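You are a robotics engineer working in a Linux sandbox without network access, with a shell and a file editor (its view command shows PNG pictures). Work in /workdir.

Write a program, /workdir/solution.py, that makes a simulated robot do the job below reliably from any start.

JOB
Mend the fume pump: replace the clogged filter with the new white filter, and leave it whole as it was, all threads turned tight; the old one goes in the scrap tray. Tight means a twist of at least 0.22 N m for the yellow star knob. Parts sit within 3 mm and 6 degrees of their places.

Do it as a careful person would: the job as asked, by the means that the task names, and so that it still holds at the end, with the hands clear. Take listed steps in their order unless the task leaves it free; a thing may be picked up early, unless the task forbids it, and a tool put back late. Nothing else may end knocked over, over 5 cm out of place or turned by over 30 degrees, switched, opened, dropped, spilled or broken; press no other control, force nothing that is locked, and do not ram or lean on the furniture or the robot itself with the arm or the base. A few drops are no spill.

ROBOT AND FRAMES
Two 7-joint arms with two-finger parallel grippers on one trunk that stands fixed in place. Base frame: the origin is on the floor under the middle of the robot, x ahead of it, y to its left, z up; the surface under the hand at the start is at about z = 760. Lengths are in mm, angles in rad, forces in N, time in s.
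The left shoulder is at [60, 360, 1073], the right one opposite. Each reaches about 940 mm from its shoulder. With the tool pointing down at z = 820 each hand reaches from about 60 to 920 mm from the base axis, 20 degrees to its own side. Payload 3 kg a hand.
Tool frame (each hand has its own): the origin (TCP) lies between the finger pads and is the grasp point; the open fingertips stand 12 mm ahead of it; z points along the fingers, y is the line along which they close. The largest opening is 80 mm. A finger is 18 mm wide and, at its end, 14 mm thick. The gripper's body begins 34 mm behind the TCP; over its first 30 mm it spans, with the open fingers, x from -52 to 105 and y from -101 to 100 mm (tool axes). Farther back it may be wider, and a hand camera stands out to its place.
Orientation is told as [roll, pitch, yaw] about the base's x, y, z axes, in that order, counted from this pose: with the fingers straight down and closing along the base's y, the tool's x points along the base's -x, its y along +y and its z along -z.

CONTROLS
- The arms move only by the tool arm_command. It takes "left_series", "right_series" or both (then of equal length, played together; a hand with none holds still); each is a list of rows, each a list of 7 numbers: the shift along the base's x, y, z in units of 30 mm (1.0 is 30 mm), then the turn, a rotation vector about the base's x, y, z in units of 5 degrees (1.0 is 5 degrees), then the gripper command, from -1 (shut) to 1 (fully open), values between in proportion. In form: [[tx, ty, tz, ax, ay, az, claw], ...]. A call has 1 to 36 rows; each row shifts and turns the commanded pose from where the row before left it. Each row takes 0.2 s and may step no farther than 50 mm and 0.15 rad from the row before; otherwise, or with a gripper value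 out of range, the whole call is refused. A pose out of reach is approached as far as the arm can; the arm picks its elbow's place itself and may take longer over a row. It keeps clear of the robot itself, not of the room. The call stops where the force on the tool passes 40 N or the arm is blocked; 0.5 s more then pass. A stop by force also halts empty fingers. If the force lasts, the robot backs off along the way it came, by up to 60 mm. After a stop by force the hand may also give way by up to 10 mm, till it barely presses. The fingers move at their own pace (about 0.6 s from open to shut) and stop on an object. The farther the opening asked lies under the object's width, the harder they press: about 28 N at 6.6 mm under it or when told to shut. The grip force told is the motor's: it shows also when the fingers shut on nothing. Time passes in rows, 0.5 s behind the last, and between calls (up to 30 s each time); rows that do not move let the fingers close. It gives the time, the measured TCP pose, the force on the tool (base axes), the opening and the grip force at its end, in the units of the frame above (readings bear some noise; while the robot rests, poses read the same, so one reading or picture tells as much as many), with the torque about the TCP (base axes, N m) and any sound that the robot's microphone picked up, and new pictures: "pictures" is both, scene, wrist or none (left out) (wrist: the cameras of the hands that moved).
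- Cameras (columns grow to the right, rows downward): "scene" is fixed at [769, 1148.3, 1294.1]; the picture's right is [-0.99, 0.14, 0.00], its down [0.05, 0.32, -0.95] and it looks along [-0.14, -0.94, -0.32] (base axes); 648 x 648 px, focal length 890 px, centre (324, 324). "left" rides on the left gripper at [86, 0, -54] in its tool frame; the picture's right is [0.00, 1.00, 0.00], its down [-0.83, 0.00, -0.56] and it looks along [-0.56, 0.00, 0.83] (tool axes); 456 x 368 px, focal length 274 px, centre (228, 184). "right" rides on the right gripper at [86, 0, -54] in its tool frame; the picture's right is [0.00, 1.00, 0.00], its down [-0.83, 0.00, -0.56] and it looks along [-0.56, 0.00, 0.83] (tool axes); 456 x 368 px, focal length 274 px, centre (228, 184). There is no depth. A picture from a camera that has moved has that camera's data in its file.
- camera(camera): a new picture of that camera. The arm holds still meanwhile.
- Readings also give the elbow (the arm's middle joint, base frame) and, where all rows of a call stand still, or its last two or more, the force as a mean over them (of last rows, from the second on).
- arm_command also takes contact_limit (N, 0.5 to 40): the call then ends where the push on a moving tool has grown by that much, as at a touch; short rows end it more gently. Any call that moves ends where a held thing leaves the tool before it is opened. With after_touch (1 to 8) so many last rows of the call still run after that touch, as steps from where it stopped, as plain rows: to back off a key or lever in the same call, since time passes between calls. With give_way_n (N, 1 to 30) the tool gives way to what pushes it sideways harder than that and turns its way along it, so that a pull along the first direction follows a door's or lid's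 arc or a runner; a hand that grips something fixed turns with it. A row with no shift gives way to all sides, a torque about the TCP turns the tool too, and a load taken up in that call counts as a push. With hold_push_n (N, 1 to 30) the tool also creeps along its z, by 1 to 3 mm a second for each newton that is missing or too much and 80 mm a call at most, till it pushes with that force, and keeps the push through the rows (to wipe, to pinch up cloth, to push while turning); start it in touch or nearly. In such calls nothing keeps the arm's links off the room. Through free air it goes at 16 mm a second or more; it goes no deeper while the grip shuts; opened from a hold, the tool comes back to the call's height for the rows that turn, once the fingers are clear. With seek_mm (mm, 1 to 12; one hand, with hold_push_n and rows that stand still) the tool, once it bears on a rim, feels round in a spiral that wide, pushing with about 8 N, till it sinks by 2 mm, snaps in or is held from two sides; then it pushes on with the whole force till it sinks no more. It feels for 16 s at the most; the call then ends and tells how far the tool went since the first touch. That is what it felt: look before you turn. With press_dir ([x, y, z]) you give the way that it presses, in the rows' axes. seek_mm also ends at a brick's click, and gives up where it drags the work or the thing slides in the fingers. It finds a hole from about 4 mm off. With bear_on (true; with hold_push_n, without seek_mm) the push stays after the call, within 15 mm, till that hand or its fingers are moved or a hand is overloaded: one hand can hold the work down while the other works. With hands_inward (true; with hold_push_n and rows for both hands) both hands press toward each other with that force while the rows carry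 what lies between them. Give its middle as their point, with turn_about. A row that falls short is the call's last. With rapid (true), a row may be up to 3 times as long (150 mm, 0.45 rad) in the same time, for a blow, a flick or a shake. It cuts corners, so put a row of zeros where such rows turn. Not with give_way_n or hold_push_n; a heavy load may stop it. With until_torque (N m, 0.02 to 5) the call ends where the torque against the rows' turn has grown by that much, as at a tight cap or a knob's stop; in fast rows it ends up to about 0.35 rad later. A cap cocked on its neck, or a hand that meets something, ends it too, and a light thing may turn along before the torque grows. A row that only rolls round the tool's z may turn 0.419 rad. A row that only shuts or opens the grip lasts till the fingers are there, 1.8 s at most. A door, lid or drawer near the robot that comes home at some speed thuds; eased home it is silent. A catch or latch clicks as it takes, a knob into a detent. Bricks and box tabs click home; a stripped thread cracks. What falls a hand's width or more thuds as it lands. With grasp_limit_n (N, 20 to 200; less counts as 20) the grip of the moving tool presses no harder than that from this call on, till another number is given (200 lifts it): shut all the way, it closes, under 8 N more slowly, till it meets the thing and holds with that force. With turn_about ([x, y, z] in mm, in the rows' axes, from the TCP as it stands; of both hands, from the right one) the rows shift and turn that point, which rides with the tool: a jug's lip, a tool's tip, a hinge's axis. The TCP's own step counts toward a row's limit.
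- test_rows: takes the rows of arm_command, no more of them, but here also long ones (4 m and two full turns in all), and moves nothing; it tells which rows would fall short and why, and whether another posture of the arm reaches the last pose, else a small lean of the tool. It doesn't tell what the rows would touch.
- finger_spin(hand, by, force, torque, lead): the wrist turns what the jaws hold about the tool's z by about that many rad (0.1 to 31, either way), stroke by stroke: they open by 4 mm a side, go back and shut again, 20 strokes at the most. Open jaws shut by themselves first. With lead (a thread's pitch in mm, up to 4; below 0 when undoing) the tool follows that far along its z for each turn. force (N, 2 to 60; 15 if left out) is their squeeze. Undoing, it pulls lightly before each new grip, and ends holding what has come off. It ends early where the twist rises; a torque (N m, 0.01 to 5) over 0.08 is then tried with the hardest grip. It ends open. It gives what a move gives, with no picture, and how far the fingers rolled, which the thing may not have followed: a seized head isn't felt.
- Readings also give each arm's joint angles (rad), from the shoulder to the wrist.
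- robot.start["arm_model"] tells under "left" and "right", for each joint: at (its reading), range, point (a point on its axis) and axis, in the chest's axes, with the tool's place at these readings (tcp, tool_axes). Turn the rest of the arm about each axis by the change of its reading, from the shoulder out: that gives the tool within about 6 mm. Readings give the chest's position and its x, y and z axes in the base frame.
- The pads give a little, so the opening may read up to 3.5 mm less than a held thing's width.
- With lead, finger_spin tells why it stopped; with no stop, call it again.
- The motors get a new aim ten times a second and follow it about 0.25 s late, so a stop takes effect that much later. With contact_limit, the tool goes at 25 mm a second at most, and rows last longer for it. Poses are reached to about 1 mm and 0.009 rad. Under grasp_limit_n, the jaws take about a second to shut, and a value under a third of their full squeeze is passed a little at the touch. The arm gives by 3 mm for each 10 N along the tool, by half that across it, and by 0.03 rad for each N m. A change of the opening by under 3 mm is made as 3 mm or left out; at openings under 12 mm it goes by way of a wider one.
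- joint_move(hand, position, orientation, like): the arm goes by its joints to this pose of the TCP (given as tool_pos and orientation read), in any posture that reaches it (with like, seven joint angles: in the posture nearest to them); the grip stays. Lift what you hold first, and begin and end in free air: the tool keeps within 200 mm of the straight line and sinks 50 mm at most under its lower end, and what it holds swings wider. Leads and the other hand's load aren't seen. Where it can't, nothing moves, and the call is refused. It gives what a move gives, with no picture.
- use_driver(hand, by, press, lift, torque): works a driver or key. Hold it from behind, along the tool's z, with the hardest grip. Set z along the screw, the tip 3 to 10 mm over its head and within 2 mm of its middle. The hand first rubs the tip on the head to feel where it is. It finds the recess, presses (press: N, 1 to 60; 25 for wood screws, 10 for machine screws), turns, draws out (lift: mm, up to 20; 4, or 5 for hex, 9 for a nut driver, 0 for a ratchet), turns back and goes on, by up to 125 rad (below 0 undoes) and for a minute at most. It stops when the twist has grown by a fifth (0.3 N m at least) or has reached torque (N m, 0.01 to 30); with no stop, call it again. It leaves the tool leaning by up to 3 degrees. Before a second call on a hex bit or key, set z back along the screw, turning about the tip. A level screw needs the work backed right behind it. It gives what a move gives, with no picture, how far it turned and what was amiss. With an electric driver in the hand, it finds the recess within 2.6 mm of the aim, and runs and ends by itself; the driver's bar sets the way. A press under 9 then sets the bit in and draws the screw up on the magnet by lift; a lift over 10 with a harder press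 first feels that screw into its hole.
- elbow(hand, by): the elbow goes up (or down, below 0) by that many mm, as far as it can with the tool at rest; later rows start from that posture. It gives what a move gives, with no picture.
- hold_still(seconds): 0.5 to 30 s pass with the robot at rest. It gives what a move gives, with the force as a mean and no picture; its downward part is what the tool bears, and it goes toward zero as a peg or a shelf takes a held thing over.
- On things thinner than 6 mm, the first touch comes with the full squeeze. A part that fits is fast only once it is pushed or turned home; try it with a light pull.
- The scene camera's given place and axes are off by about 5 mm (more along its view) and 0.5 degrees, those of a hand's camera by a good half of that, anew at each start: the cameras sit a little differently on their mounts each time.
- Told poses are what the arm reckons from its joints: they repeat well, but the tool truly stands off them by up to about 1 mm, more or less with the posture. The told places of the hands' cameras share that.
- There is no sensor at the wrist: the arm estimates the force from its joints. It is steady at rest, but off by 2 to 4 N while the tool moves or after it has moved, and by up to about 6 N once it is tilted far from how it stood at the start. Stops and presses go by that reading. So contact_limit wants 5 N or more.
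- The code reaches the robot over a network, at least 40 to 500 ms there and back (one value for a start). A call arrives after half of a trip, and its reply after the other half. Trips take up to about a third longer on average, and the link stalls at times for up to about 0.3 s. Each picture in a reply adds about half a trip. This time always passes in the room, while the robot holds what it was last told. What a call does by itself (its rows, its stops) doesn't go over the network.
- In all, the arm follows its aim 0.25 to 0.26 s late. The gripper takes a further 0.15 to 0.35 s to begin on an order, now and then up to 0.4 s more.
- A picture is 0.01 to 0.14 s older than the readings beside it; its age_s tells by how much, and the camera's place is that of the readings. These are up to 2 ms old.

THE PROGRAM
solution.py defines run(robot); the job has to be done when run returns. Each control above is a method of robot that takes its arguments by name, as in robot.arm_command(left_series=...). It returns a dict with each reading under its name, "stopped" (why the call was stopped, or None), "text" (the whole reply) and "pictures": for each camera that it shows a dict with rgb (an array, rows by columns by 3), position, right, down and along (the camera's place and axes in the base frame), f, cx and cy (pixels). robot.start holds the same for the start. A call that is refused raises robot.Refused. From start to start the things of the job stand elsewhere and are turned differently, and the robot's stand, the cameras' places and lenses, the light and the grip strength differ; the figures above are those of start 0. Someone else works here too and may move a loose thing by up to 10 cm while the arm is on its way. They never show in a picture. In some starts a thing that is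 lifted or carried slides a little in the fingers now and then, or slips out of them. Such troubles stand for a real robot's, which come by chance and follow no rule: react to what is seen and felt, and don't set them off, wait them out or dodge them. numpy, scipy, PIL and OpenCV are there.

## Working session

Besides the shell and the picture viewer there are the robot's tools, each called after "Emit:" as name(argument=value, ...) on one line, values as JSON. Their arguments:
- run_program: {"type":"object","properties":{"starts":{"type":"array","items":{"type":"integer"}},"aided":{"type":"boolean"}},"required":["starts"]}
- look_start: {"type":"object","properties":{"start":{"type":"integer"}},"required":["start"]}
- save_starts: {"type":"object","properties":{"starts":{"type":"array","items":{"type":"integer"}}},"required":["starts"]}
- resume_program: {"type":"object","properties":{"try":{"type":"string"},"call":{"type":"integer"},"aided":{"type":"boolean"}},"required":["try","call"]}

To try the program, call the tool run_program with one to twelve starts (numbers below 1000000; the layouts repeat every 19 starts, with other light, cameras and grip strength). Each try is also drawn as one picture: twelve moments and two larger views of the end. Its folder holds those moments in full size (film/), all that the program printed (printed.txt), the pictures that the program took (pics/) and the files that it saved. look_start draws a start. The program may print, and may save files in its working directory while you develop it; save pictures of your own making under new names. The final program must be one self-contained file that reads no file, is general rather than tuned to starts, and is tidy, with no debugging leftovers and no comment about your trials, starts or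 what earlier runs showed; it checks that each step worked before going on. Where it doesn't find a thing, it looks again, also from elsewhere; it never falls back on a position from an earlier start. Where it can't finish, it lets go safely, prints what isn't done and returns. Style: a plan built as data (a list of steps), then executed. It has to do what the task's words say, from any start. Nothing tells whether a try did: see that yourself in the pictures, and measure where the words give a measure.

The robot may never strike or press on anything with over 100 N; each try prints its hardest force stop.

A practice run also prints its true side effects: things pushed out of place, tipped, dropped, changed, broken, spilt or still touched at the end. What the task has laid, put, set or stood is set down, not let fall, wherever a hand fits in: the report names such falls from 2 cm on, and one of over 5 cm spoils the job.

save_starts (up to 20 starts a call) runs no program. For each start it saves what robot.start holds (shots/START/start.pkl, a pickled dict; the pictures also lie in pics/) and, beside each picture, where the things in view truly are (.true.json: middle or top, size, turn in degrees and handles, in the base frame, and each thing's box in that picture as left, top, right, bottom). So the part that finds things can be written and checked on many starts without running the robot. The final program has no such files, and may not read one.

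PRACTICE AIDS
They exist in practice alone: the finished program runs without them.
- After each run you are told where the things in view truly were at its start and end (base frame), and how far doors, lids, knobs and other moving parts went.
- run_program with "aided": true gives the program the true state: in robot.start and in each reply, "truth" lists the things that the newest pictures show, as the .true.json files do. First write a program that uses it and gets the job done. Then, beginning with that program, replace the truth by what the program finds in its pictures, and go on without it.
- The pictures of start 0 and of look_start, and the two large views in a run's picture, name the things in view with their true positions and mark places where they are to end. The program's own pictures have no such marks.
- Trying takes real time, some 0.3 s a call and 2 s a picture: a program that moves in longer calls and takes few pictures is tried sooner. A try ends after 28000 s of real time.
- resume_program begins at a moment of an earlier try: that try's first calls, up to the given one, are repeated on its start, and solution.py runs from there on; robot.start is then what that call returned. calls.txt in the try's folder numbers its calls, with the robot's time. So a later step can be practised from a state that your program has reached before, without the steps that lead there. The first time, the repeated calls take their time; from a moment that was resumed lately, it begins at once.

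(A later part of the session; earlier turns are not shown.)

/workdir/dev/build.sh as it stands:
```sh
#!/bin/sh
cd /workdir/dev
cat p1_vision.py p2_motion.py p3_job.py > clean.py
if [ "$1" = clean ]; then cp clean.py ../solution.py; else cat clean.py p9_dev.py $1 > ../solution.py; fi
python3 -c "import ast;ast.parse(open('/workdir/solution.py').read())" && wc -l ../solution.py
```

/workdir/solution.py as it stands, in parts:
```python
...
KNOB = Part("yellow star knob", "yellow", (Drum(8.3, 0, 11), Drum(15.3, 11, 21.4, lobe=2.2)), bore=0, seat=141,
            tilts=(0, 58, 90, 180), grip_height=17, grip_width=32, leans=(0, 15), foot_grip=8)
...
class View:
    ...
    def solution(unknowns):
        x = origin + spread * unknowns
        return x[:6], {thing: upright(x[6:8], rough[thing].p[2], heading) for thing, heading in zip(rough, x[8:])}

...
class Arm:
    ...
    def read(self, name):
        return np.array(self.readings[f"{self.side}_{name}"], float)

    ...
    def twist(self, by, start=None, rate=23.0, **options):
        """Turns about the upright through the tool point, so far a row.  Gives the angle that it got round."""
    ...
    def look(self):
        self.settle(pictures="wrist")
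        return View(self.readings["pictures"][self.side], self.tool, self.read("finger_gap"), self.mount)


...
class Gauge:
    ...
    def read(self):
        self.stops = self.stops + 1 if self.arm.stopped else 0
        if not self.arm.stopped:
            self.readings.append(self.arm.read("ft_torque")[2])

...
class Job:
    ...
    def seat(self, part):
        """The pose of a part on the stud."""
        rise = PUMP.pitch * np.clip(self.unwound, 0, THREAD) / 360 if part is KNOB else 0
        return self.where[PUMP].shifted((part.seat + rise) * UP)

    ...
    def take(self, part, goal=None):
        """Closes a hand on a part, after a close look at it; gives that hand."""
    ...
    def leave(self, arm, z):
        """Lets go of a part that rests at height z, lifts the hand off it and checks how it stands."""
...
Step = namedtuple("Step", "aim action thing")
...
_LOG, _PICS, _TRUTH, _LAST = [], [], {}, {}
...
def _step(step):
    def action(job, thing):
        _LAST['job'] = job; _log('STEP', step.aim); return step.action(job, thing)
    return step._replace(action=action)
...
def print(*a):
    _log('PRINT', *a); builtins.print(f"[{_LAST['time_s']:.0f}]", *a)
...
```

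```bash
cd /workdir/dev; ./build.sh clean; python3 - <<'E'
import ast,collections,re
src=open('/workdir/solution.py').read()
t=ast.parse(src)
names=collections.Counter(re.findall(r'[A-Za-z_]\w*',src))
defs=set()
for n in ast.walk(t):
    if isinstance(n,(ast.FunctionDef,ast.ClassDef)): defs.add(n.name)
    elif isinstance(n,ast.Name) and isinstance(n.ctx,ast.Store): defs.add(n.id)
    elif isinstance(n,ast.Attribute) and isinstance(n.ctx,ast.Store): defs.add(n.attr)
    elif isinstance(n,ast.alias): defs.add(n.asname or n.name)
    elif isinstance(n,ast.arg): defs.add(n.arg)
print([d for d in defs if names[d]<2])
print(re.findall(r'open\(|truth|pickle|imwrite|print\(.*',src))
E
md5sum /workdir/solution.py
```

```text
1483 ../solution.py
['run', '__matmul__']
['print(f"Trouble with the step \'{step.aim}\': {trouble}.")', 'print("Not done: " + "; ".join(step.aim for step in undone) + "." if undone else "The pump is mended.")']
b74a2fe1ec5ff7d529405c1fd5af4f20  /workdir/solution.py
```

Emit:
run_program(starts=[374,375,376,377,378,379,380,381,382,383,384,385], aided=false)

```text
start 374: the program ran to its end; ended at 582 s after 256 calls; force stops 0; side effects: none; picture: runs/031_start374/film.png
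truly, at the start (base frame, mm): white filter middle [798.0, -163.0, 782.0], turned 11.0 degrees; clamp disc middle [735.0, 20.0, 877.0], turned -90.0 degrees; clear cover middle [735.0, 20.0, 861.0], turned -90.0 degrees; yellow star knob middle [735.0, 20.0, 912.0], turned -90.0 degrees; clogged filter middle [735.0, 20.0, 848.0], turned -90.0 degrees; scrap tray top [765.0, 265.0, 762.0], turned -90.0 degrees; scrap tray middle [765.0, 265.0, 770.0], turned -90.0 degrees
truly, at the end (base frame, mm): white filter middle [734.0, 19.0, 848.0], turned 12.0 degrees; clamp disc middle [734.0, 19.0, 877.0], turned -78.0 degrees; clear cover middle [734.0, 19.0, 860.0], turned -93.0 degrees; yellow star knob middle [734.0, 19.0, 912.0], turned 18.0 degrees; clogged filter middle [762.0, 265.0, 784.0], turned -71.0 degrees; scrap tray top [766.0, 265.0, 762.0], turned -90.0 degrees
truly, parts that move: cell tester button slides from 0 (shut) to 7 (open) mm: -0 at the start, -0 to -0 on the way, -0 at the end; parts scale tare button slides from 0 (shut) to 2 (open) mm: -0 at the start, -0 to -0 on the way, -0 at the end; reflow plate dial turns from 0 (shut) to 120 (open) degrees: 0 at the start, 0 to 0 on the way, 0 at the end; cell tester contact slides from 0 (shut) to 7 (open) mm: -0 at the start, -0 to -0 on the way, -0 at the end
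The pump is mended.

start 375: the program ran to its end; ended at 517 s after 266 calls; force stops 1, the hardest at 40 N; side effects: none; picture: runs/031_start375/film.png
truly, at the start (base frame, mm): white filter middle [632.0, -142.0, 782.0], turned 171.0 degrees; clamp disc middle [685.0, -30.0, 877.0], turned -90.0 degrees; clear cover middle [685.0, -30.0, 861.0], turned -90.0 degrees; yellow star knob middle [685.0, -30.0, 912.0], turned -90.0 degrees; clogged filter middle [685.0, -30.0, 848.0], turned -90.0 degrees; scrap tray top [715.0, 215.0, 762.0], turned -90.0 degrees; scrap tray middle [715.0, 215.0, 770.0], turned -90.0 degrees; fume pump middle [685.0, 7.0, 836.0], turned -90.0 degrees; cross screwdriver middle [825.0, 210.0, 772.0], turned -87.0 degrees; hex key middle [815.0, -190.0, 762.0], turned -85.0 degrees; parts scale tare button middle [834.0, 355.0, 779.0], slid to -0.0 (shut 0.0, open 2.0)
truly, at the end (base frame, mm): white filter middle [685.0, -32.0, 848.0], turned 178.0 degrees; clamp disc middle [685.0, -31.0, 877.0], turned -84.0 degrees; clear cover middle [685.0, -31.0, 860.0], turned -91.0 degrees; yellow star knob middle [685.0, -31.0, 912.0], turned 21.0 degrees; clogged filter middle [713.0, 215.0, 784.0], turned -70.0 degrees; scrap tray top [716.0, 215.0, 762.0], turned -90.0 degrees
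truly, parts that move: parts scale tare button slides from 0 (shut) to 2 (open) mm: -0 at the start, -0 to -0 on the way, -0 at the end; cell tester button slides from 0 (shut) to 7 (open) mm: -0 at the start, -0 to -0 on the way, -0 at the end; reflow plate dial turns from 0 (shut) to 120 (open) degrees: 0 at the start, 0 to 0 on the way, 0 at the end
Trouble with the step 'put the clamp disc back': the clamp disc has slipped out of the fingers.
The pump is mended.

start 376: the program ran to its end; ended at 529 s after 257 calls; force stops 0; side effects: none; picture: runs/031_start376/film.png
truly, at the start (base frame, mm): white filter middle [694.0, -210.0, 782.0], turned 64.0 degrees; clamp disc middle [735.0, -80.0, 877.0], turned -90.0 degrees; clear cover middle [735.0, -80.0, 861.0], turned -90.0 degrees; yellow star knob middle [735.0, -80.0, 912.0], turned -90.0 degrees; clogged filter middle [735.0, -80.0, 848.0], turned -90.0 degrees; scrap tray top [765.0, 165.0, 762.0], turned -90.0 degrees; scrap tray middle [765.0, 165.0, 770.0], turned -90.0 degrees; parts scale tare button middle [884.0, 305.0, 779.0], slid to -0.0 (shut 0.0, open 2.0); cross screwdriver middle [875.0, 160.0, 772.0], turned -87.0 degrees; marker pen middle [865.0, -400.0, 769.0], turned -94.0 degrees; hex key middle [865.0, -240.0, 762.0], turned -85.0 degrees; fume pump middle [735.0, -43.0, 836.0], turned -90.0 degrees
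truly, at the end (base frame, mm): white filter middle [735.0, -81.0, 848.0], turned 71.0 degrees; clamp disc middle [735.0, -81.0, 877.0], turned -72.0 degrees; clear cover middle [735.0, -81.0, 860.0], turned -91.0 degrees; yellow star knob middle [735.0, -81.0, 912.0], turned 78.0 degrees; clogged filter middle [762.0, 166.0, 784.0], turned -72.0 degrees; scrap tray top [765.0, 165.0, 762.0], turned -90.0 degrees
truly, parts that move: parts scale tare button slides from 0 (shut) to 2 (open) mm: -0 at the start, -0 to -0 on the way, -0 at the end; cell tester button slides from 0 (shut) to 7 (open) mm: -0 at the start, -0 to -0 on the way, -0 at the end; reflow plate dial turns from 0 (shut) to 120 (open) degrees: 0 at the start, 0 to 0 on the way, 0 at the end
The pump is mended.

start 377: the program ran to its end; ended at 507 s after 250 calls; force stops 0; side effects: none; picture: runs/031_start377/film.png
truly, at the start (base frame, mm): white filter middle [658.0, -195.0, 782.0], turned 65.0 degrees; clamp disc middle [635.0, -30.0, 877.0], turned -90.0 degrees; clear cover middle [635.0, -30.0, 861.0], turned -90.0 degrees; yellow star knob middle [635.0, -30.0, 912.0], turned -90.0 degrees; clogged filter middle [635.0, -30.0, 848.0], turned -90.0 degrees; scrap tray top [665.0, 215.0, 762.0], turned -90.0 degrees; scrap tray middle [665.0, 215.0, 770.0], turned -90.0 degrees; cross screwdriver middle [775.0, 210.0, 772.0], turned -87.0 degrees; fume pump middle [635.0, 7.0, 836.0], turned -90.0 degrees; nut middle [797.0, 81.0, 765.0], turned -90.0 degrees; pliers middle [842.0, 220.0, 768.0], turned -96.0 degrees; parts scale tare button middle [784.0, 355.0, 779.0], slid to -0.0 (shut 0.0, open 2.0); nut middle [802.0, 66.0, 765.0], turned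 -70.0 degrees; bolt middle [851.0, 72.0, 768.0], turned -16.0 degrees; nut middle [808.0, 22.0, 765.0], turned -30.0 degrees; bolt middle [844.0, 45.0, 768.0], turned 13.0 degrees
truly, at the end (base frame, mm): white filter middle [635.0, -31.0, 848.0], turned 46.0 degrees; clamp disc middle [635.0, -31.0, 877.0], turned -84.0 degrees; clear cover middle [635.0, -31.0, 860.0], turned -91.0 degrees; yellow star knob middle [635.0, -31.0, 912.0], turned 18.0 degrees; clogged filter middle [665.0, 214.0, 784.0], turned -70.0 degrees; scrap tray top [665.0, 215.0, 762.0], turned -90.0 degrees
truly, parts that move: parts scale tare button slides from 0 (shut) to 2 (open) mm: -0 at the start, -0 to -0 on the way, -0 at the end; cell tester button slides from 0 (shut) to 7 (open) mm: -0 at the start, -0 to -0 on the way, -0 at the end; reflow plate dial turns from 0 (shut) to 120 (open) degrees: 0 at the start, 0 to 0 on the way, 0 at the end; cell tester contact slides from 0 (shut) to 7 (open) mm: -0 at the start, -0 to -0 on the way, -0 at the end
The pump is mended.

start 378: the program ran to its end; ended at 497 s after 244 calls; force stops 0; side effects: none; picture: runs/031_start378/film.png
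truly, at the start (base frame, mm): white filter middle [732.0, -111.0, 782.0], turned -152.0 degrees; clamp disc middle [685.0, 20.0, 877.0], turned -90.0 degrees; clear cover middle [685.0, 20.0, 861.0], turned -90.0 degrees; yellow star knob middle [685.0, 20.0, 912.0], turned -90.0 degrees; clogged filter middle [685.0, 20.0, 848.0], turned -90.0 degrees; scrap tray top [715.0, 265.0, 762.0], turned -90.0 degrees; scrap tray middle [715.0, 265.0, 770.0], turned -90.0 degrees
truly, at the end (base frame, mm): white filter middle [685.0, 18.0, 848.0], turned -152.0 degrees; clamp disc middle [685.0, 19.0, 877.0], turned -83.0 degrees; clear cover middle [685.0, 19.0, 860.0], turned -91.0 degrees; yellow star knob middle [684.0, 19.0, 912.0], turned 27.0 degrees; clogged filter middle [712.0, 264.0, 784.0], turned -70.0 degrees; scrap tray top [715.0, 265.0, 762.0], turned -90.0 degrees
truly, parts that move: cell tester button slides from 0 (shut) to 7 (open) mm: -0 at the start, -0 to -0 on the way, -0 at the end; parts scale tare button slides from 0 (shut) to 2 (open) mm: -0 at the start, -0 to -0 on the way, -0 at the end; reflow plate dial turns from 0 (shut) to 120 (open) degrees: 0 at the start, 0 to 0 on the way, 0 at the end; cell tester contact slides from 0 (shut) to 7 (open) mm: -0 at the start, -0 to -0 on the way, -0 at the end
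The pump is mended.

start 379: the program ran to its end; ended at 530 s after 260 calls; force stops 0; side effects: none; picture: runs/031_start379/film.png
truly, at the start (base frame, mm): white filter middle [657.0, -217.0, 782.0], turned 6.0 degrees; clamp disc middle [735.0, 20.0, 877.0], turned -90.0 degrees; clear cover middle [735.0, 20.0, 861.0], turned -90.0 degrees; yellow star knob middle [735.0, 20.0, 912.0], turned -90.0 degrees; clogged filter middle [735.0, 20.0, 848.0], turned -90.0 degrees; scrap tray top [765.0, 265.0, 762.0], turned -90.0 degrees; fume pump middle [735.0, 57.0, 836.0], turned -90.0 degrees
truly, at the end (base frame, mm): white filter middle [735.0, 18.0, 848.0], turned 20.0 degrees; clamp disc middle [735.0, 19.0, 877.0], turned -42.0 degrees; clear cover middle [735.0, 19.0, 860.0], turned -92.0 degrees; yellow star knob middle [735.0, 19.0, 912.0], turned 23.0 degrees; clogged filter middle [763.0, 264.0, 784.0], turned -71.0 degrees; scrap tray top [765.0, 265.0, 762.0], turned -90.0 degrees
truly, parts that move: cell tester button slides from 0 (shut) to 7 (open) mm: -0 at the start, -0 to -0 on the way, -0 at the end; parts scale tare button slides from 0 (shut) to 2 (open) mm: -0 at the start, -0 to -0 on the way, -0 at the end; reflow plate dial turns from 0 (shut) to 120 (open) degrees: 0 at the start, 0 to 0 on the way, 0 at the end; cell tester contact slides from 0 (shut) to 7 (open) mm: -0 at the start, -0 to -0 on the way, -0 at the end
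The pump is mended.

start 380: the program ran to its end; ended at 568 s after 260 calls; force stops 0; side effects: none; picture: runs/031_start380/film.png
truly, at the start (base frame, mm): white filter middle [681.0, -156.0, 782.0], turned 121.0 degrees; clamp disc middle [735.0, 20.0, 877.0], turned -90.0 degrees; clear cover middle [735.0, 20.0, 861.0], turned -90.0 degrees; yellow star knob middle [735.0, 20.0, 912.0], turned -90.0 degrees; clogged filter middle [735.0, 20.0, 848.0], turned -90.0 degrees; scrap tray top [765.0, 265.0, 762.0], turned -90.0 degrees
truly, at the end (base frame, mm): white filter middle [734.0, 19.0, 848.0], turned 132.0 degrees; clamp disc middle [735.0, 19.0, 877.0], turned -64.0 degrees; clear cover middle [735.0, 19.0, 860.0], turned -92.0 degrees; yellow star knob middle [735.0, 19.0, 912.0], turned 32.0 degrees; clogged filter middle [763.0, 264.0, 784.0], turned -71.0 degrees; scrap tray top [765.0, 265.0, 762.0], turned -90.0 degrees
truly, parts that move: cell tester button slides from 0 (shut) to 7 (open) mm: -0 at the start, -0 to -0 on the way, -0 at the end; parts scale tare button slides from 0 (shut) to 2 (open) mm: -0 at the start, -0 to -0 on the way, -0 at the end; reflow plate dial turns from 0 (shut) to 120 (open) degrees: 0 at the start, 0 to 0 on the way, 0 at the end; cell tester contact slides from 0 (shut) to 7 (open) mm: -0 at the start, -0 to -0 on the way, -0 at the end
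The pump is mended.

start 381: the program ran to its end; ended at 531 s after 251 calls; force stops 0; side effects: none; picture: runs/031_start381/film.png
truly, at the start (base frame, mm): white filter middle [564.0, -106.0, 782.0], turned 4.0 degrees; clamp disc middle [635.0, 20.0, 877.0], turned -90.0 degrees; clear cover middle [635.0, 20.0, 861.0], turned -90.0 degrees; yellow star knob middle [635.0, 20.0, 912.0], turned -90.0 degrees; clogged filter middle [635.0, 20.0, 848.0], turned -90.0 degrees; scrap tray top [665.0, 265.0, 762.0], turned -90.0 degrees; fume pump middle [635.0, 57.0, 836.0], turned -90.0 degrees; scrap tray middle [665.0, 265.0, 770.0], turned -90.0 degrees; hex key middle [765.0, -140.0, 762.0], turned -85.0 degrees; marker pen middle [765.0, -300.0, 769.0], turned -94.0 degrees
truly, at the end (base frame, mm): white filter middle [635.0, 19.0, 848.0], turned 10.0 degrees; clamp disc middle [635.0, 19.0, 877.0], turned -78.0 degrees; clear cover middle [634.0, 19.0, 860.0], turned -91.0 degrees; yellow star knob middle [635.0, 19.0, 912.0], turned -38.0 degrees; clogged filter middle [662.0, 265.0, 784.0], turned -68.0 degrees; scrap tray top [665.0, 265.0, 762.0], turned -90.0 degrees
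truly, parts that move: cell tester button slides from 0 (shut) to 7 (open) mm: -0 at the start, -0 to -0 on the way, -0 at the end; parts scale tare button slides from 0 (shut) to 2 (open) mm: -0 at the start, -0 to -0 on the way, -0 at the end; reflow plate dial turns from 0 (shut) to 120 (open) degrees: 0 at the start, 0 to 0 on the way, 0 at the end
The pump is mended.

start 382: the program ran to its end; ended at 569 s after 248 calls; force stops 0; side effects: none; picture: runs/031_start382/film.png
truly, at the start (base frame, mm): white filter middle [783.0, -185.0, 782.0], turned -103.0 degrees; clamp disc middle [735.0, -30.0, 877.0], turned -90.0 degrees; clear cover middle [735.0, -30.0, 861.0], turned -90.0 degrees; yellow star knob middle [735.0, -30.0, 912.0], turned -90.0 degrees; clogged filter middle [735.0, -30.0, 848.0], turned -90.0 degrees; scrap tray top [765.0, 215.0, 762.0], turned -90.0 degrees; hex key middle [865.0, -190.0, 762.0], turned -85.0 degrees; fume pump middle [735.0, 7.0, 836.0], turned -90.0 degrees; marker pen middle [865.0, -350.0, 769.0], turned -94.0 degrees; pasted lamp board middle [930.0, -330.0, 762.0], turned -98.0 degrees
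truly, at the end (base frame, mm): white filter middle [734.0, -30.0, 848.0], turned -111.0 degrees; clamp disc middle [733.0, -30.0, 877.0], turned -90.0 degrees; clear cover middle [734.0, -30.0, 860.0], turned -92.0 degrees; yellow star knob middle [733.0, -30.0, 912.0], turned 86.0 degrees; clogged filter middle [765.0, 215.0, 784.0], turned -71.0 degrees; scrap tray top [766.0, 215.0, 762.0], turned -90.0 degrees
truly, parts that move: cell tester button slides from 0 (shut) to 7 (open) mm: -0 at the start, -0 to -0 on the way, -0 at the end; parts scale tare button slides from 0 (shut) to 2 (open) mm: -0 at the start, -0 to -0 on the way, -0 at the end; reflow plate dial turns from 0 (shut) to 120 (open) degrees: 0 at the start, 0 to 0 on the way, 0 at the end; cell tester contact slides from 0 (shut) to 7 (open) mm: -0 at the start, -0 to -0 on the way, -0 at the end
The pump is mended.

start 383: the program ran to its end; ended at 565 s after 255 calls; force stops 0; side effects: none; picture: runs/031_start383/film.png
truly, at the start (base frame, mm): white filter middle [489.0, -95.0, 782.0], turned 102.0 degrees; clamp disc middle [585.0, 20.0, 877.0], turned -90.0 degrees; clear cover middle [585.0, 20.0, 861.0], turned -90.0 degrees; yellow star knob middle [585.0, 20.0, 912.0], turned -90.0 degrees; clogged filter middle [585.0, 20.0, 848.0], turned -90.0 degrees; scrap tray top [615.0, 265.0, 762.0], turned -90.0 degrees; scrap tray middle [615.0, 265.0, 770.0], turned -90.0 degrees; fume pump middle [585.0, 57.0, 836.0], turned -90.0 degrees; cross screwdriver middle [725.0, 260.0, 772.0], turned -87.0 degrees; nut middle [747.0, 131.0, 765.0], turned -90.0 degrees; nut middle [752.0, 116.0, 765.0], turned -70.0 degrees; parts scale tare button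 middle [734.0, 405.0, 779.0], slid to -0.0 (shut 0.0, open 2.0); pliers middle [792.0, 270.0, 768.0], turned -96.0 degrees; sticky notes middle [940.0, 340.0, 1125.0], turned -90.0 degrees; nut middle [758.0, 72.0, 765.0], turned -30.0 degrees; bolt middle [801.0, 122.0, 768.0], turned -16.0 degrees
truly, at the end (base frame, mm): white filter middle [586.0, 19.0, 848.0], turned 108.0 degrees; clamp disc middle [586.0, 19.0, 877.0], turned -86.0 degrees; clear cover middle [586.0, 19.0, 860.0], turned -91.0 degrees; yellow star knob middle [585.0, 19.0, 912.0], turned -41.0 degrees; clogged filter middle [612.0, 268.0, 784.0], turned -57.0 degrees; scrap tray top [615.0, 265.0, 762.0], turned -90.0 degrees; scrap tray middle [615.0, 265.0, 770.0], turned -90.0 degrees; parts scale tare button middle [734.0, 405.0, 779.0], slid to -0.0 (shut 0.0, open 2.0); aa battery middle [736.0, -516.0, 767.0], turned -104.0 degrees
truly, parts that move: parts scale tare button slides from 0 (shut) to 2 (open) mm: -0 at the start, -0 to -0 on the way, -0 at the end; cell tester button slides from 0 (shut) to 7 (open) mm: -0 at the start, -0 to -0 on the way, -0 at the end; reflow plate dial turns from 0 (shut) to 120 (open) degrees: 0 at the start, 0 to 0 on the way, 0 at the end; cell tester contact slides from 0 (shut) to 7 (open) mm: -0 at the start, -0 to -0 on the way, -0 at the end
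Trouble with the step 'put the clogged filter in the scrap tray': the clogged filter has slipped out of the fingers.
The pump is mended.

start 384: the program ran to its end; ended at 593 s after 259 calls; force stops 0; side effects: none; picture: runs/031_start384/film.png
truly, at the start (base frame, mm): white filter middle [657.0, -131.0, 782.0], turned 168.0 degrees; clamp disc middle [735.0, 20.0, 877.0], turned -90.0 degrees; clear cover middle [735.0, 20.0, 861.0], turned -90.0 degrees; yellow star knob middle [735.0, 20.0, 912.0], turned -90.0 degrees; clogged filter middle [735.0, 20.0, 848.0], turned -90.0 degrees; scrap tray top [765.0, 265.0, 762.0], turned -90.0 degrees; marker pen middle [865.0, -300.0, 769.0], turned -94.0 degrees; hex key middle [865.0, -140.0, 762.0], turned -85.0 degrees; pasted lamp board middle [930.0, -280.0, 762.0], turned -98.0 degrees; scrap tray middle [765.0, 265.0, 770.0], turned -90.0 degrees; fume pump middle [735.0, 57.0, 836.0], turned -90.0 degrees
truly, at the end (base frame, mm): white filter middle [735.0, 19.0, 848.0], turned 170.0 degrees; clamp disc middle [736.0, 19.0, 877.0], turned -85.0 degrees; clear cover middle [736.0, 19.0, 860.0], turned -92.0 degrees; yellow star knob middle [735.0, 18.0, 912.0], turned 29.0 degrees; clogged filter middle [763.0, 266.0, 784.0], turned -71.0 degrees; scrap tray top [766.0, 265.0, 762.0], turned -90.0 degrees
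truly, parts that move: cell tester button slides from 0 (shut) to 7 (open) mm: -0 at the start, -0 to -0 on the way, -0 at the end; parts scale tare button slides from 0 (shut) to 2 (open) mm: -0 at the start, -0 to -0 on the way, -0 at the end; reflow plate dial turns from 0 (shut) to 120 (open) degrees: 0 at the start, 0 to 0 on the way, 0 at the end; cell tester contact slides from 0 (shut) to 7 (open) mm: -0 at the start, -0 to -0 on the way, -0 at the end
The pump is mended.

start 385: the program ran to its end; ended at 594 s after 297 calls; force stops 0; side effects: none; picture: runs/031_start385/film.png
truly, at the start (base frame, mm): white filter middle [817.0, -163.0, 782.0], turned -50.0 degrees; clamp disc middle [735.0, 20.0, 877.0], turned -90.0 degrees; clear cover middle [735.0, 20.0, 861.0], turned -90.0 degrees; yellow star knob middle [735.0, 20.0, 912.0], turned -90.0 degrees; clogged filter middle [735.0, 20.0, 848.0], turned -90.0 degrees; scrap tray top [765.0, 265.0, 762.0], turned -90.0 degrees; scrap tray middle [765.0, 265.0, 770.0], turned -90.0 degrees
truly, at the end (base frame, mm): white filter middle [734.0, 20.0, 848.0], turned -38.0 degrees; clamp disc middle [733.0, 19.0, 877.0], turned 139.0 degrees; clear cover middle [734.0, 19.0, 860.0], turned 173.0 degrees; yellow star knob middle [734.0, 19.0, 912.0], turned 21.0 degrees; clogged filter middle [763.0, 265.0, 784.0], turned -71.0 degrees; scrap tray top [766.0, 265.0, 762.0], turned -90.0 degrees
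truly, parts that move: cell tester button slides from 0 (shut) to 7 (open) mm: -0 at the start, -0 to -0 on the way, -0 at the end; parts scale tare button slides from 0 (shut) to 2 (open) mm: -0 at the start, -0 to -0 on the way, -0 at the end; reflow plate dial turns from 0 (shut) to 120 (open) degrees: 0 at the start, 0 to 0 on the way, 0 at the end; cell tester contact slides from 0 (shut) to 7 (open) mm: -0 at the start, -0 to -0 on the way, -0 at the end
Trouble with the step 'put the clamp disc back': the clamp disc has slipped out of the fingers.
Trouble with the step 'put the cover back': the clear cover has slipped out of the fingers.
The pump is mended.
```

```bash
cd /workdir; ls runs/031_start375; tail -12 runs/031_start375/calls.txt | cut -c1-260; grep -n -i "force\b\|stop" runs/031_start375/calls.txt | grep -v contact | cut -c1-260 | head; cat dev/zero.py
```

```text
calls.txt
film
film.png
pics
printed.txt
solution.py
255 502.1 s arm_command
256 503.1 s arm_command
257 504.3 s arm_command
258 505.2 s arm_command
259 506.2 s arm_command
260 507.2 s arm_command
261 508.1 s arm_command
262 509.1 s arm_command
263 510.9 s arm_command
264 511.8 s arm_command
265 512.5 s arm_command
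266 517.4 s arm_command
import re,sys,glob,numpy as np
def load(d):
    ev=[];on=False
    for l in open(d+'/log.txt'):
        if 'STEP' in l: on='screw the knob on' in l
        if d.split('/')[-1].startswith('028') and 'hold_push_n' in l: on=True
        m=re.search(r"\] +([rl]) (\d+) (\{.*\})? *\[[^\]]*\] \[ *([-\d.]+) +([-\d.]+) +([-\d.]+) *\] F .* T ([-\d.]+) gap ([\d.]+) J \[[^\]]*\] *(.*)",l)
        if on and m:
            o=m[3] or ''; gap=float(m[8])
            kind='stroke' if 'until_torque' in o and 'hold_push' not in o else ('open' if int(m[2])==1 else 'swing') if gap>42 else 'shut' if not o and int(m[2])==1 else 'x'
            ev.append((kind,float(m[7]),'grew' in m[9],float(m[6])))
    last=max(i for i,e in enumerate(ev) if e[0]=='stroke')
    return ev[:last+1]
if __name__=='__main__':
    R=[]
    for pre in sys.argv[1:]:
      for d in sorted(glob.glob(f'/workdir/runs/{pre}*')):
        try: ev=load(d)
        except Exception as e: continue
        g=lambda k:np.array([t for kk,t,s,_ in ev if kk==k and not s])
        st=g('stroke'); free=st[:max(len(st)-14,8)]
        idle=np.array([t for kk,t,s,_ in ev if kk in('open','swing','shut')])
        R.append((np.median(free),np.median(g('open')[-8:]),np.median(g('swing')[-8:]),np.median(g('shut')[-8:]),np.median(idle[-24:]),np.median(st),np.mean(st[-2:]),np.mean(st[-4:]),int(d.split('start')[1])))
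    R=np.array(R); np.set_printoptions(precision=2,suppress=True,linewidth=200)
    print('free level: mean/sd/min/max',R[:,0].mean().round(2),R[:,0].std().round(2),R[:,0].min(),R[:,0].max())
    for i,n in enumerate(['open','swing','shut','idle24','allstrokes'],1):
        e=R[:,i]-R[:,0]; print(n,e.mean().round(3),e.std().round(3),e.min().round(2),e.max().round(2))
    for j,n in((6,'last2'),(7,'last4')):
        e=R[:,j]-R[:,0]; k=np.argsort(e)[:8]; print(n,'over free, lowest:',e[k],R[k,8].astype(int),'median',np.median(e).round(2))
```

View /workdir/runs/031_start375/film.png

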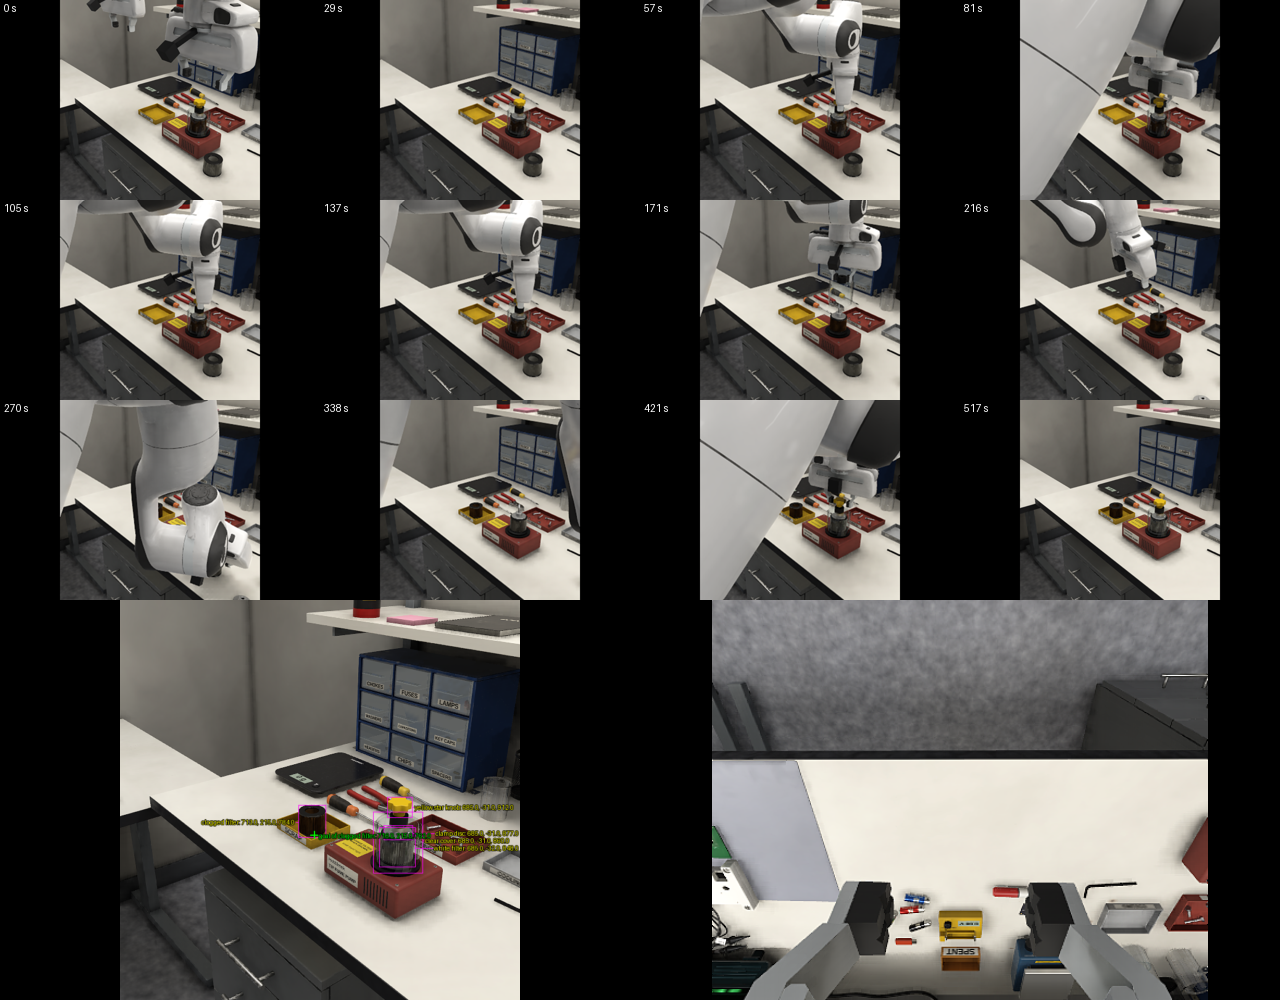

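```bash
cd /workdir; cat dev/tight.py | head -30; cat dev/p9_dev.py; ls runs | grep 028; grep -n "until_torque" runs/030_start372/log.txt | tail -14 | cut -c1-200
```

```text
import re,sys,glob,numpy as np
for pre in sys.argv[1:]:
  for d in sorted(glob.glob(f'/workdir/runs/{pre}*')):
    try: L=open(d+'/log.txt').read().split('\n')
    except: continue
    rows=[];head=None
    for l in L:
        m=re.search(r"\] +([rl]) (\d+) (\{.*until_torque.*\}) \[[^\]]*\] \[ *([-\d.]+) +([-\d.]+) +([-\d.]+) *\] F .* T ([-\d.]+) gap [\d.]+ J \[[^\]]*\] *(.*)",l)
        if m: rows.append((float(m[7]),'give' in m[3],'torque grew' in m[8],float(m[6]),float(m[5])))
        m=re.search(r"seek_near fume pump (None|\[[^\]]*\] head ([-\d]+)).*r=([\d.]+)",l)
        if m: head=(m[2],m[3])
    if not rows: continue
    T=np.array([r[0] for r in rows]); 
    # last run of rows: from the first non-give row within the last 25
    k=next((i for i in range(max(len(rows)-22,0),len(rows)) if not rows[i][1] and T[i:].mean()>np.median(T)+0.1),len(rows)-1)
    s=' '.join(('g' if g else '')+(f'({t:.2f})' if st else f'{t:.2f}').replace('0.','.') for t,g,st,_,_ in rows[k-2:])
    n=int(d.split('start')[1])
    print(d[-12:-9],n,f'L{n%19} ln{-rows[-1][4]:.0f} free {np.median(T):.2f}/{T[:k-2].std():.2f} head {head[0]}/{head[1]} |',s)


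# ================================================================ development logging
import pickle, traceback, builtins, zlib, io, time as _time
_LOG, _PICS, _TRUTH, _LAST = [], [], {}, {}
np.set_printoptions(suppress=True, precision=1, linewidth=200)
def _log(*a): _LOG.append(f"[{_LAST.get('time_s', 0):.1f} #{_LAST.get('n', 0)}] " + " ".join(str(x) for x in a))
def _take(r):
    _LAST['time_s'] = r['time_s']; _LAST['n'] = _LAST.get('n', -1) + 1
    t = r.get('truth')
    if t:
        if isinstance(t, dict): t = t.get('things', t)
        for x in t:
            if 'centre' in x: _TRUTH[x['name']] = dict(x, n=_LAST['n'])
def _true(thing):
    t = _TRUTH.get(getattr(thing, 'name', ''))
    if not t: return ''
    return f"TRUE{'' if t['n'] == _LAST['n'] else '(old)'} {t['centre']} yaw {t['yaw']} tilt {t['tilt']}"
class _Robot:
    def __init__(s, r): s.r = r; s.start = r.start; s.Refused = r.Refused; _take(r.start)
    def __getattr__(s, name):
        f = getattr(s.r, name)
        def call(**kw):
            if name == 'joint_move':
                r = f(**kw); _take(r); h = kw['hand']; _log('  UNWIND', h, r[h + '_tool_pos'], r[h + '_joint angles'], r['stopped']); builtins.print('unwind', h); return r
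            h = kw.get('camera') or ('left' if 'left_series' in kw else 'right')
            goal = [a.aim.p for a in _LAST['job'].arms if a.side == h][0] + 30 * np.sum(kw[h + '_series'], 0)[:3]
            r = f(**kw); _take(r)
            if kw.get('pictures') == 'wrist':
                p = dict(r['pictures'][h]); p['rgb'] = cv2.imencode('.png', np.asarray(p['rgb']))[1].tobytes()
                _PICS.append(dict(n=_LAST['n'], side=h, picture=p, truth=dict(_TRUTH), mount=[a.mount for a in _LAST['job'].arms if a.side == h][0],
                                  where={k.name: (v.R, v.p.copy()) for k, v in {**_LAST['job'].where, **_LAST['job'].parts()}.items()},
                                  **{k: r[h + '_' + k] for k in ('tool_pos', 'orientation', 'finger_gap')}))
                _log('  pic', len(_PICS) - 1, h, r[h + '_tool_pos'], 'gap', r[h + '_finger_gap'])
            else:
                opts = {k: v for k, v in kw.items() if k not in ('left_series', 'right_series', 'pictures')}
                extra = ' '.join(l for l in r['text'].split('chest axes')[1].split(']]')[1].strip().split('\n') if not l.startswith(('stop', 'force stops')))[:200] if 'chest axes' in r['text'] else ''
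                _log('  ', h[0], len(kw.get(h + '_series', [])), opts or '', r[h + '_tool_pos'], np.degrees(r[h + '_orientation']), 'F', r[h + '_force'], 'T', r[h + '_ft_torque'][2], 'gap', r[h + '_finger_gap'], 'J', np.array(r[h + '_joint angles'])[[0, 1, 2, 4]], '' if opts else f"e{r[h + '_tool_pos'] - goal}", (r['stopped'] or '')[:90], extra)
            return r
        return call
def _wrap_seek(name):
    f = globals()[name]
    def g(view, thing, *a, **k):
        t = _time.process_time(); pose, r = f(view, thing, *a, **k)
        c = None if pose is None else pose.place(thing.height / 2 * UP)
        _log(name, thing.name, c, '' if pose is None else f"head {pose.heading:.0f} tilt {pose.tilt:.1f}", f"r={r:.2f} ({_time.process_time() - t:.1f}s)", _true(thing))
        return pose, r
    globals()[name] = g
_seek_wide = seek_wide
for _n in ('seek_near', 'seek_wide', 'seek_held', 'seek_fallen'): _wrap_seek(_n)
_logged_wide = seek_wide
def seek_wide(views, *a): return (_seek_wide if len(views) > 1 else _logged_wide)(views, *a)
_calibrate = calibrate
def calibrate(s):
    m, p = _calibrate(s); _log('CAL', np.round(m, 2).tolist(), p.p, round(p.heading, 1), [t.name[0] for _, t, _ in s], _true(DISC)); return m, p
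def _step(step):
    def action(job, thing):
        _LAST['job'] = job; _log('STEP', step.aim); return step.action(job, thing)
    return step._replace(action=action)
PLAN = [_step(s) for s in PLAN]
def print(*a):
    _log('PRINT', *a); builtins.print(f"[{_LAST['time_s']:.0f}]", *a)
_run = run
def run(robot):
    try: _run(_Robot(robot))
    except BaseException:
        _LOG.append(traceback.format_exc()); builtins.print(traceback.format_exc()[-600:])
    finally:
        open('log.txt', 'w').write('\n'.join(_LOG) + '\n'); pickle.dump(_PICS, open('pics.pkl', 'wb'))
028_start503
028_start522
028_start541
028_start560
028_start579
028_start598
028_start617
028_start636
028_start655
028_start674
028_start693
028_start712
393:[520.1 #237]    r 2 {'give_way_n': 2, 'until_torque': 0.35} [635.0, -80.0, 918.8] [ 0.2  0.3 52. ] F [-0.9, -1.3, -0.9] T 0.0 gap 30.8 J [ 0.2  0.5  0.2 -0.1]   
394:[521.3 #238]    r 2 {'give_way_n': 2, 'until_torque': 0.35} [635.0, -80.1, 918.8] [ 0.2  0.3 31.9] F [-1.1, -0.2, 0.5] T 0.05 gap 30.8 J [ 0.3  0.5  0.2 -0.1]   
395:[522.5 #239]    r 2 {'give_way_n': 2, 'until_torque': 0.35} [635.0, -80.1, 918.7] [ 0.2  0.3 24.2] F [0.0, 0.6, 1.3] T 0.18 gap 30.8 J [ 0.3  0.5  0.2 -0.1]  stopped in row 2 (right hand): the tor
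396:[523.6 #240]    r 2 {'until_torque': 0.35} [635.0, -80.1, 918.7] [ 0.2  0.3 20. ] F [1.9, 0.4, -0.1] T 0.05 gap 30.8 J [ 0.3  0.5  0.2 -0.1]   
397:[524.7 #241]    r 2 {'give_way_n': 2, 'until_torque': 0.35} [635.0, -80.2, 918.7] [0.2 0.3 0. ] F [-0.2, 0.1, 1.8] T 0.06 gap 30.8 J [ 0.4  0.5  0.1 -0.1]   
398:[526.0 #242]    r 2 {'give_way_n': 2, 'until_torque': 0.35} [635.0, -80.3, 918.6] [ -0.1  -0.2 -20.1] F [-0.2, -0.3, 0.4] T -0.01 gap 30.8 J [ 0.4  0.4  0.  -0. ]   
399:[527.1 #243]    r 2 {'give_way_n': 2, 'until_torque': 0.35} [635.0, -80.4, 918.5] [ -0.1  -0.2 -39.9] F [-0.6, 1.9, 0.7] T 0.07 gap 30.8 J [ 0.5  0.4 -0.   0. ]   
403:[534.4 #247]    r 2 {'give_way_n': 2, 'until_torque': 0.35} [635.6, -80.2, 917.7] [  -0.1   -0.1 -179.9] F [-1.1, 1.5, -0.3] T 0.03 gap 30.8 J [-0.1  0.5  0.6 -0.4]   
404:[535.5 #248]    r 2 {'give_way_n': 2, 'until_torque': 0.35} [635.5, -80.4, 917.7] [ -0.2  -0.1 160.4] F [2.3, -1.4, 0.0] T 0.27 gap 30.8 J [-0.1  0.5  0.6 -0.4]   
405:[536.8 #249]    r 2 {'until_torque': 0.35} [635.3, -80.5, 917.7] [  0.1   0.  156.4] F [-1.7, -2.9, -1.1] T 0.21 gap 31.2 J [-0.   0.5  0.6 -0.3]   
406:[537.9 #250]    r 2 {'until_torque': 0.35} [635.1, -80.5, 917.7] [  0.2   0.1 152.6] F [-2.1, -2.4, -0.7] T 0.39 gap 31.2 J [-0.   0.5  0.5 -0.3]   
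407:[538.9 #251]    r 2 {'until_torque': 0.35} [634.3, -80.3, 917.4] [  0.2   0.  148.8] F [-3.4, -3.9, -0.1] T 0.31 gap 31.2 J [-0.   0.5  0.5 -0.3]   
408:[540.0 #252]    r 2 {'until_torque': 0.35} [634.3, -80.2, 917.5] [  0.3  -0.1 145. ] F [-4.1, -0.8, -0.6] T 0.6 gap 31.2 J [-0.   0.5  0.5 -0.3]   
409:[541.1 #253]    r 2 {'until_torque': 0.35} [634.1, -80.2, 917.5] [  0.2   0.  140.9] F [-5.7, -3.8, -0.9] T 0.57 gap 31.2 J [-0.   0.5  0.5 -0.3]   
```

```bash
cd /workdir/dev; cp ../solution.py final_031.py; cat > probe.py <<'E'

def _probe(job, knob):
    arm = job.take(knob, job.seat(knob))
    def rep(tag):
        arm.look()
        k, p = _TRUTH.get(KNOB.name, {}), _TRUTH.get('fume pump', {})
        builtins.print(tag, f"hand {np.degrees(arm.read('orientation')[2]):.1f} T {arm.read('ft_torque')[2]:.2f} knob {k.get('yaw')} pump {p.get('yaw')}")
    rep('grip')
    for i in range(10):
        arm.twist(-1.5); rep(i)
    job.leave(arm, job.seat(knob).p[2])
PLAN = [PLAN[0], _step(Step('probe', _probe, KNOB))]
E
./build.sh probe.py; tail -1 ../runs/031_start380/calls.txt; tail -1 ../runs/031_start384/calls.txt; tail -1 ../runs/031_start378/calls.txt
```

```text
1564 ../solution.py
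260 567.7 s arm_command
259 592.9 s arm_command
244 496.9 s arm_command
```

Emit:
resume_program(try="031_start380", call=260, aided=true)

```text
start 380: the program ran to its end; ended at 650 s after 41 calls; force stops 0; side effects: none; picture: runs/032_start380/film.png
truly, at the start (base frame, mm): white filter middle [681.0, -156.0, 782.0], turned 121.0 degrees; clamp disc middle [735.0, 20.0, 877.0], turned -90.0 degrees; clear cover middle [735.0, 20.0, 861.0], turned -90.0 degrees; yellow star knob middle [735.0, 20.0, 912.0], turned -90.0 degrees; clogged filter middle [735.0, 20.0, 848.0], turned -90.0 degrees; scrap tray top [765.0, 265.0, 762.0], turned -90.0 degrees
truly, at the end (base frame, mm): white filter middle [733.0, 19.0, 848.0], turned 130.0 degrees; clamp disc middle [734.0, 19.0, 877.0], turned -66.0 degrees; clear cover middle [733.0, 19.0, 860.0], turned -94.0 degrees; yellow star knob middle [733.0, 19.0, 912.0], turned 19.0 degrees; clogged filter middle [763.0, 264.0, 784.0], turned -71.0 degrees; scrap tray top [765.0, 265.0, 762.0], turned -90.0 degrees
truly, parts that move: cell tester button slides from 0 (shut) to 7 (open) mm: -0 at the start, -0 to -0 on the way, -0 at the end; parts scale tare button slides from 0 (shut) to 2 (open) mm: -0 at the start, -0 to -0 on the way, -0 at the end; reflow plate dial turns from 0 (shut) to 120 (open) degrees: 0 at the start, 0 to 0 on the way, 0 at the end
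grip hand -27.9 T -0.13 knob 32.0 pump -91.0
0 hand -29.3 T 0.43 knob 31.0 pump -91.0
1 hand -30.5 T 0.43 knob 30.0 pump -92.0
2 hand -31.7 T -0.02 knob 29.0 pump -92.0
3 hand -33.3 T 0.09 knob 27.0 pump -92.0
4 hand -34.8 T 0.06 knob 26.0 pump -92.0
5 hand -36.3 T 0.10 knob 25.0 pump -92.0
6 hand -37.8 T 0.27 knob 23.0 pump -93.0
7 hand -39.2 T 0.27 knob 22.0 pump -93.0
8 hand -40.5 T 0.30 knob 21.0 pump -93.0
9 hand -41.7 T 0.37 knob 19.0 pump -93.0
[650] The pump is mended.
```

Emit:
resume_program(try="031_start384", call=259, aided=true)

```text
start 384: the program ran to its end; ended at 683 s after 41 calls; force stops 0; side effects: none; picture: runs/033_start384/film.png
truly, at the start (base frame, mm): white filter middle [657.0, -131.0, 782.0], turned 168.0 degrees; clamp disc middle [735.0, 20.0, 877.0], turned -90.0 degrees; clear cover middle [735.0, 20.0, 861.0], turned -90.0 degrees; yellow star knob middle [735.0, 20.0, 912.0], turned -90.0 degrees; clogged filter middle [735.0, 20.0, 848.0], turned -90.0 degrees; scrap tray top [765.0, 265.0, 762.0], turned -90.0 degrees; marker pen middle [865.0, -300.0, 769.0], turned -94.0 degrees; hex key middle [865.0, -140.0, 762.0], turned -85.0 degrees; pasted lamp board middle [930.0, -280.0, 762.0], turned -98.0 degrees; scrap tray middle [765.0, 265.0, 770.0], turned -90.0 degrees; fume pump middle [735.0, 57.0, 836.0], turned -90.0 degrees
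truly, at the end (base frame, mm): white filter middle [735.0, 19.0, 848.0], turned 169.0 degrees; clamp disc middle [735.0, 19.0, 877.0], turned -86.0 degrees; clear cover middle [735.0, 19.0, 860.0], turned -93.0 degrees; yellow star knob middle [735.0, 18.0, 912.0], turned 15.0 degrees; clogged filter middle [763.0, 266.0, 784.0], turned -71.0 degrees; scrap tray top [766.0, 265.0, 762.0], turned -90.0 degrees
truly, parts that move: cell tester button slides from 0 (shut) to 7 (open) mm: -0 at the start, -0 to -0 on the way, -0 at the end; parts scale tare button slides from 0 (shut) to 2 (open) mm: -0 at the start, -0 to -0 on the way, -0 at the end; reflow plate dial turns from 0 (shut) to 120 (open) degrees: 0 at the start, 0 to 0 on the way, 0 at the end; cell tester contact slides from 0 (shut) to 7 (open) mm: -0 at the start, -0 to -0 on the way, -0 at the end
grip hand 88.1 T -0.04 knob 29.0 pump -91.0
0 hand 87.1 T 0.16 knob 28.0 pump -91.0
1 hand 85.5 T 0.49 knob 26.0 pump -91.0
2 hand 84.1 T 0.28 knob 25.0 pump -91.0
3 hand 82.4 T 0.48 knob 23.0 pump -91.0
4 hand 81.1 T 0.55 knob 22.0 pump -92.0
5 hand 79.5 T 0.29 knob 21.0 pump -92.0
6 hand 78.1 T 0.59 knob 19.0 pump -92.0
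7 hand 76.7 T 0.51 knob 18.0 pump -92.0
8 hand 75.1 T 0.50 knob 16.0 pump -92.0
9 hand 73.7 T 0.73 knob 15.0 pump -93.0
[683] The pump is mended.
```

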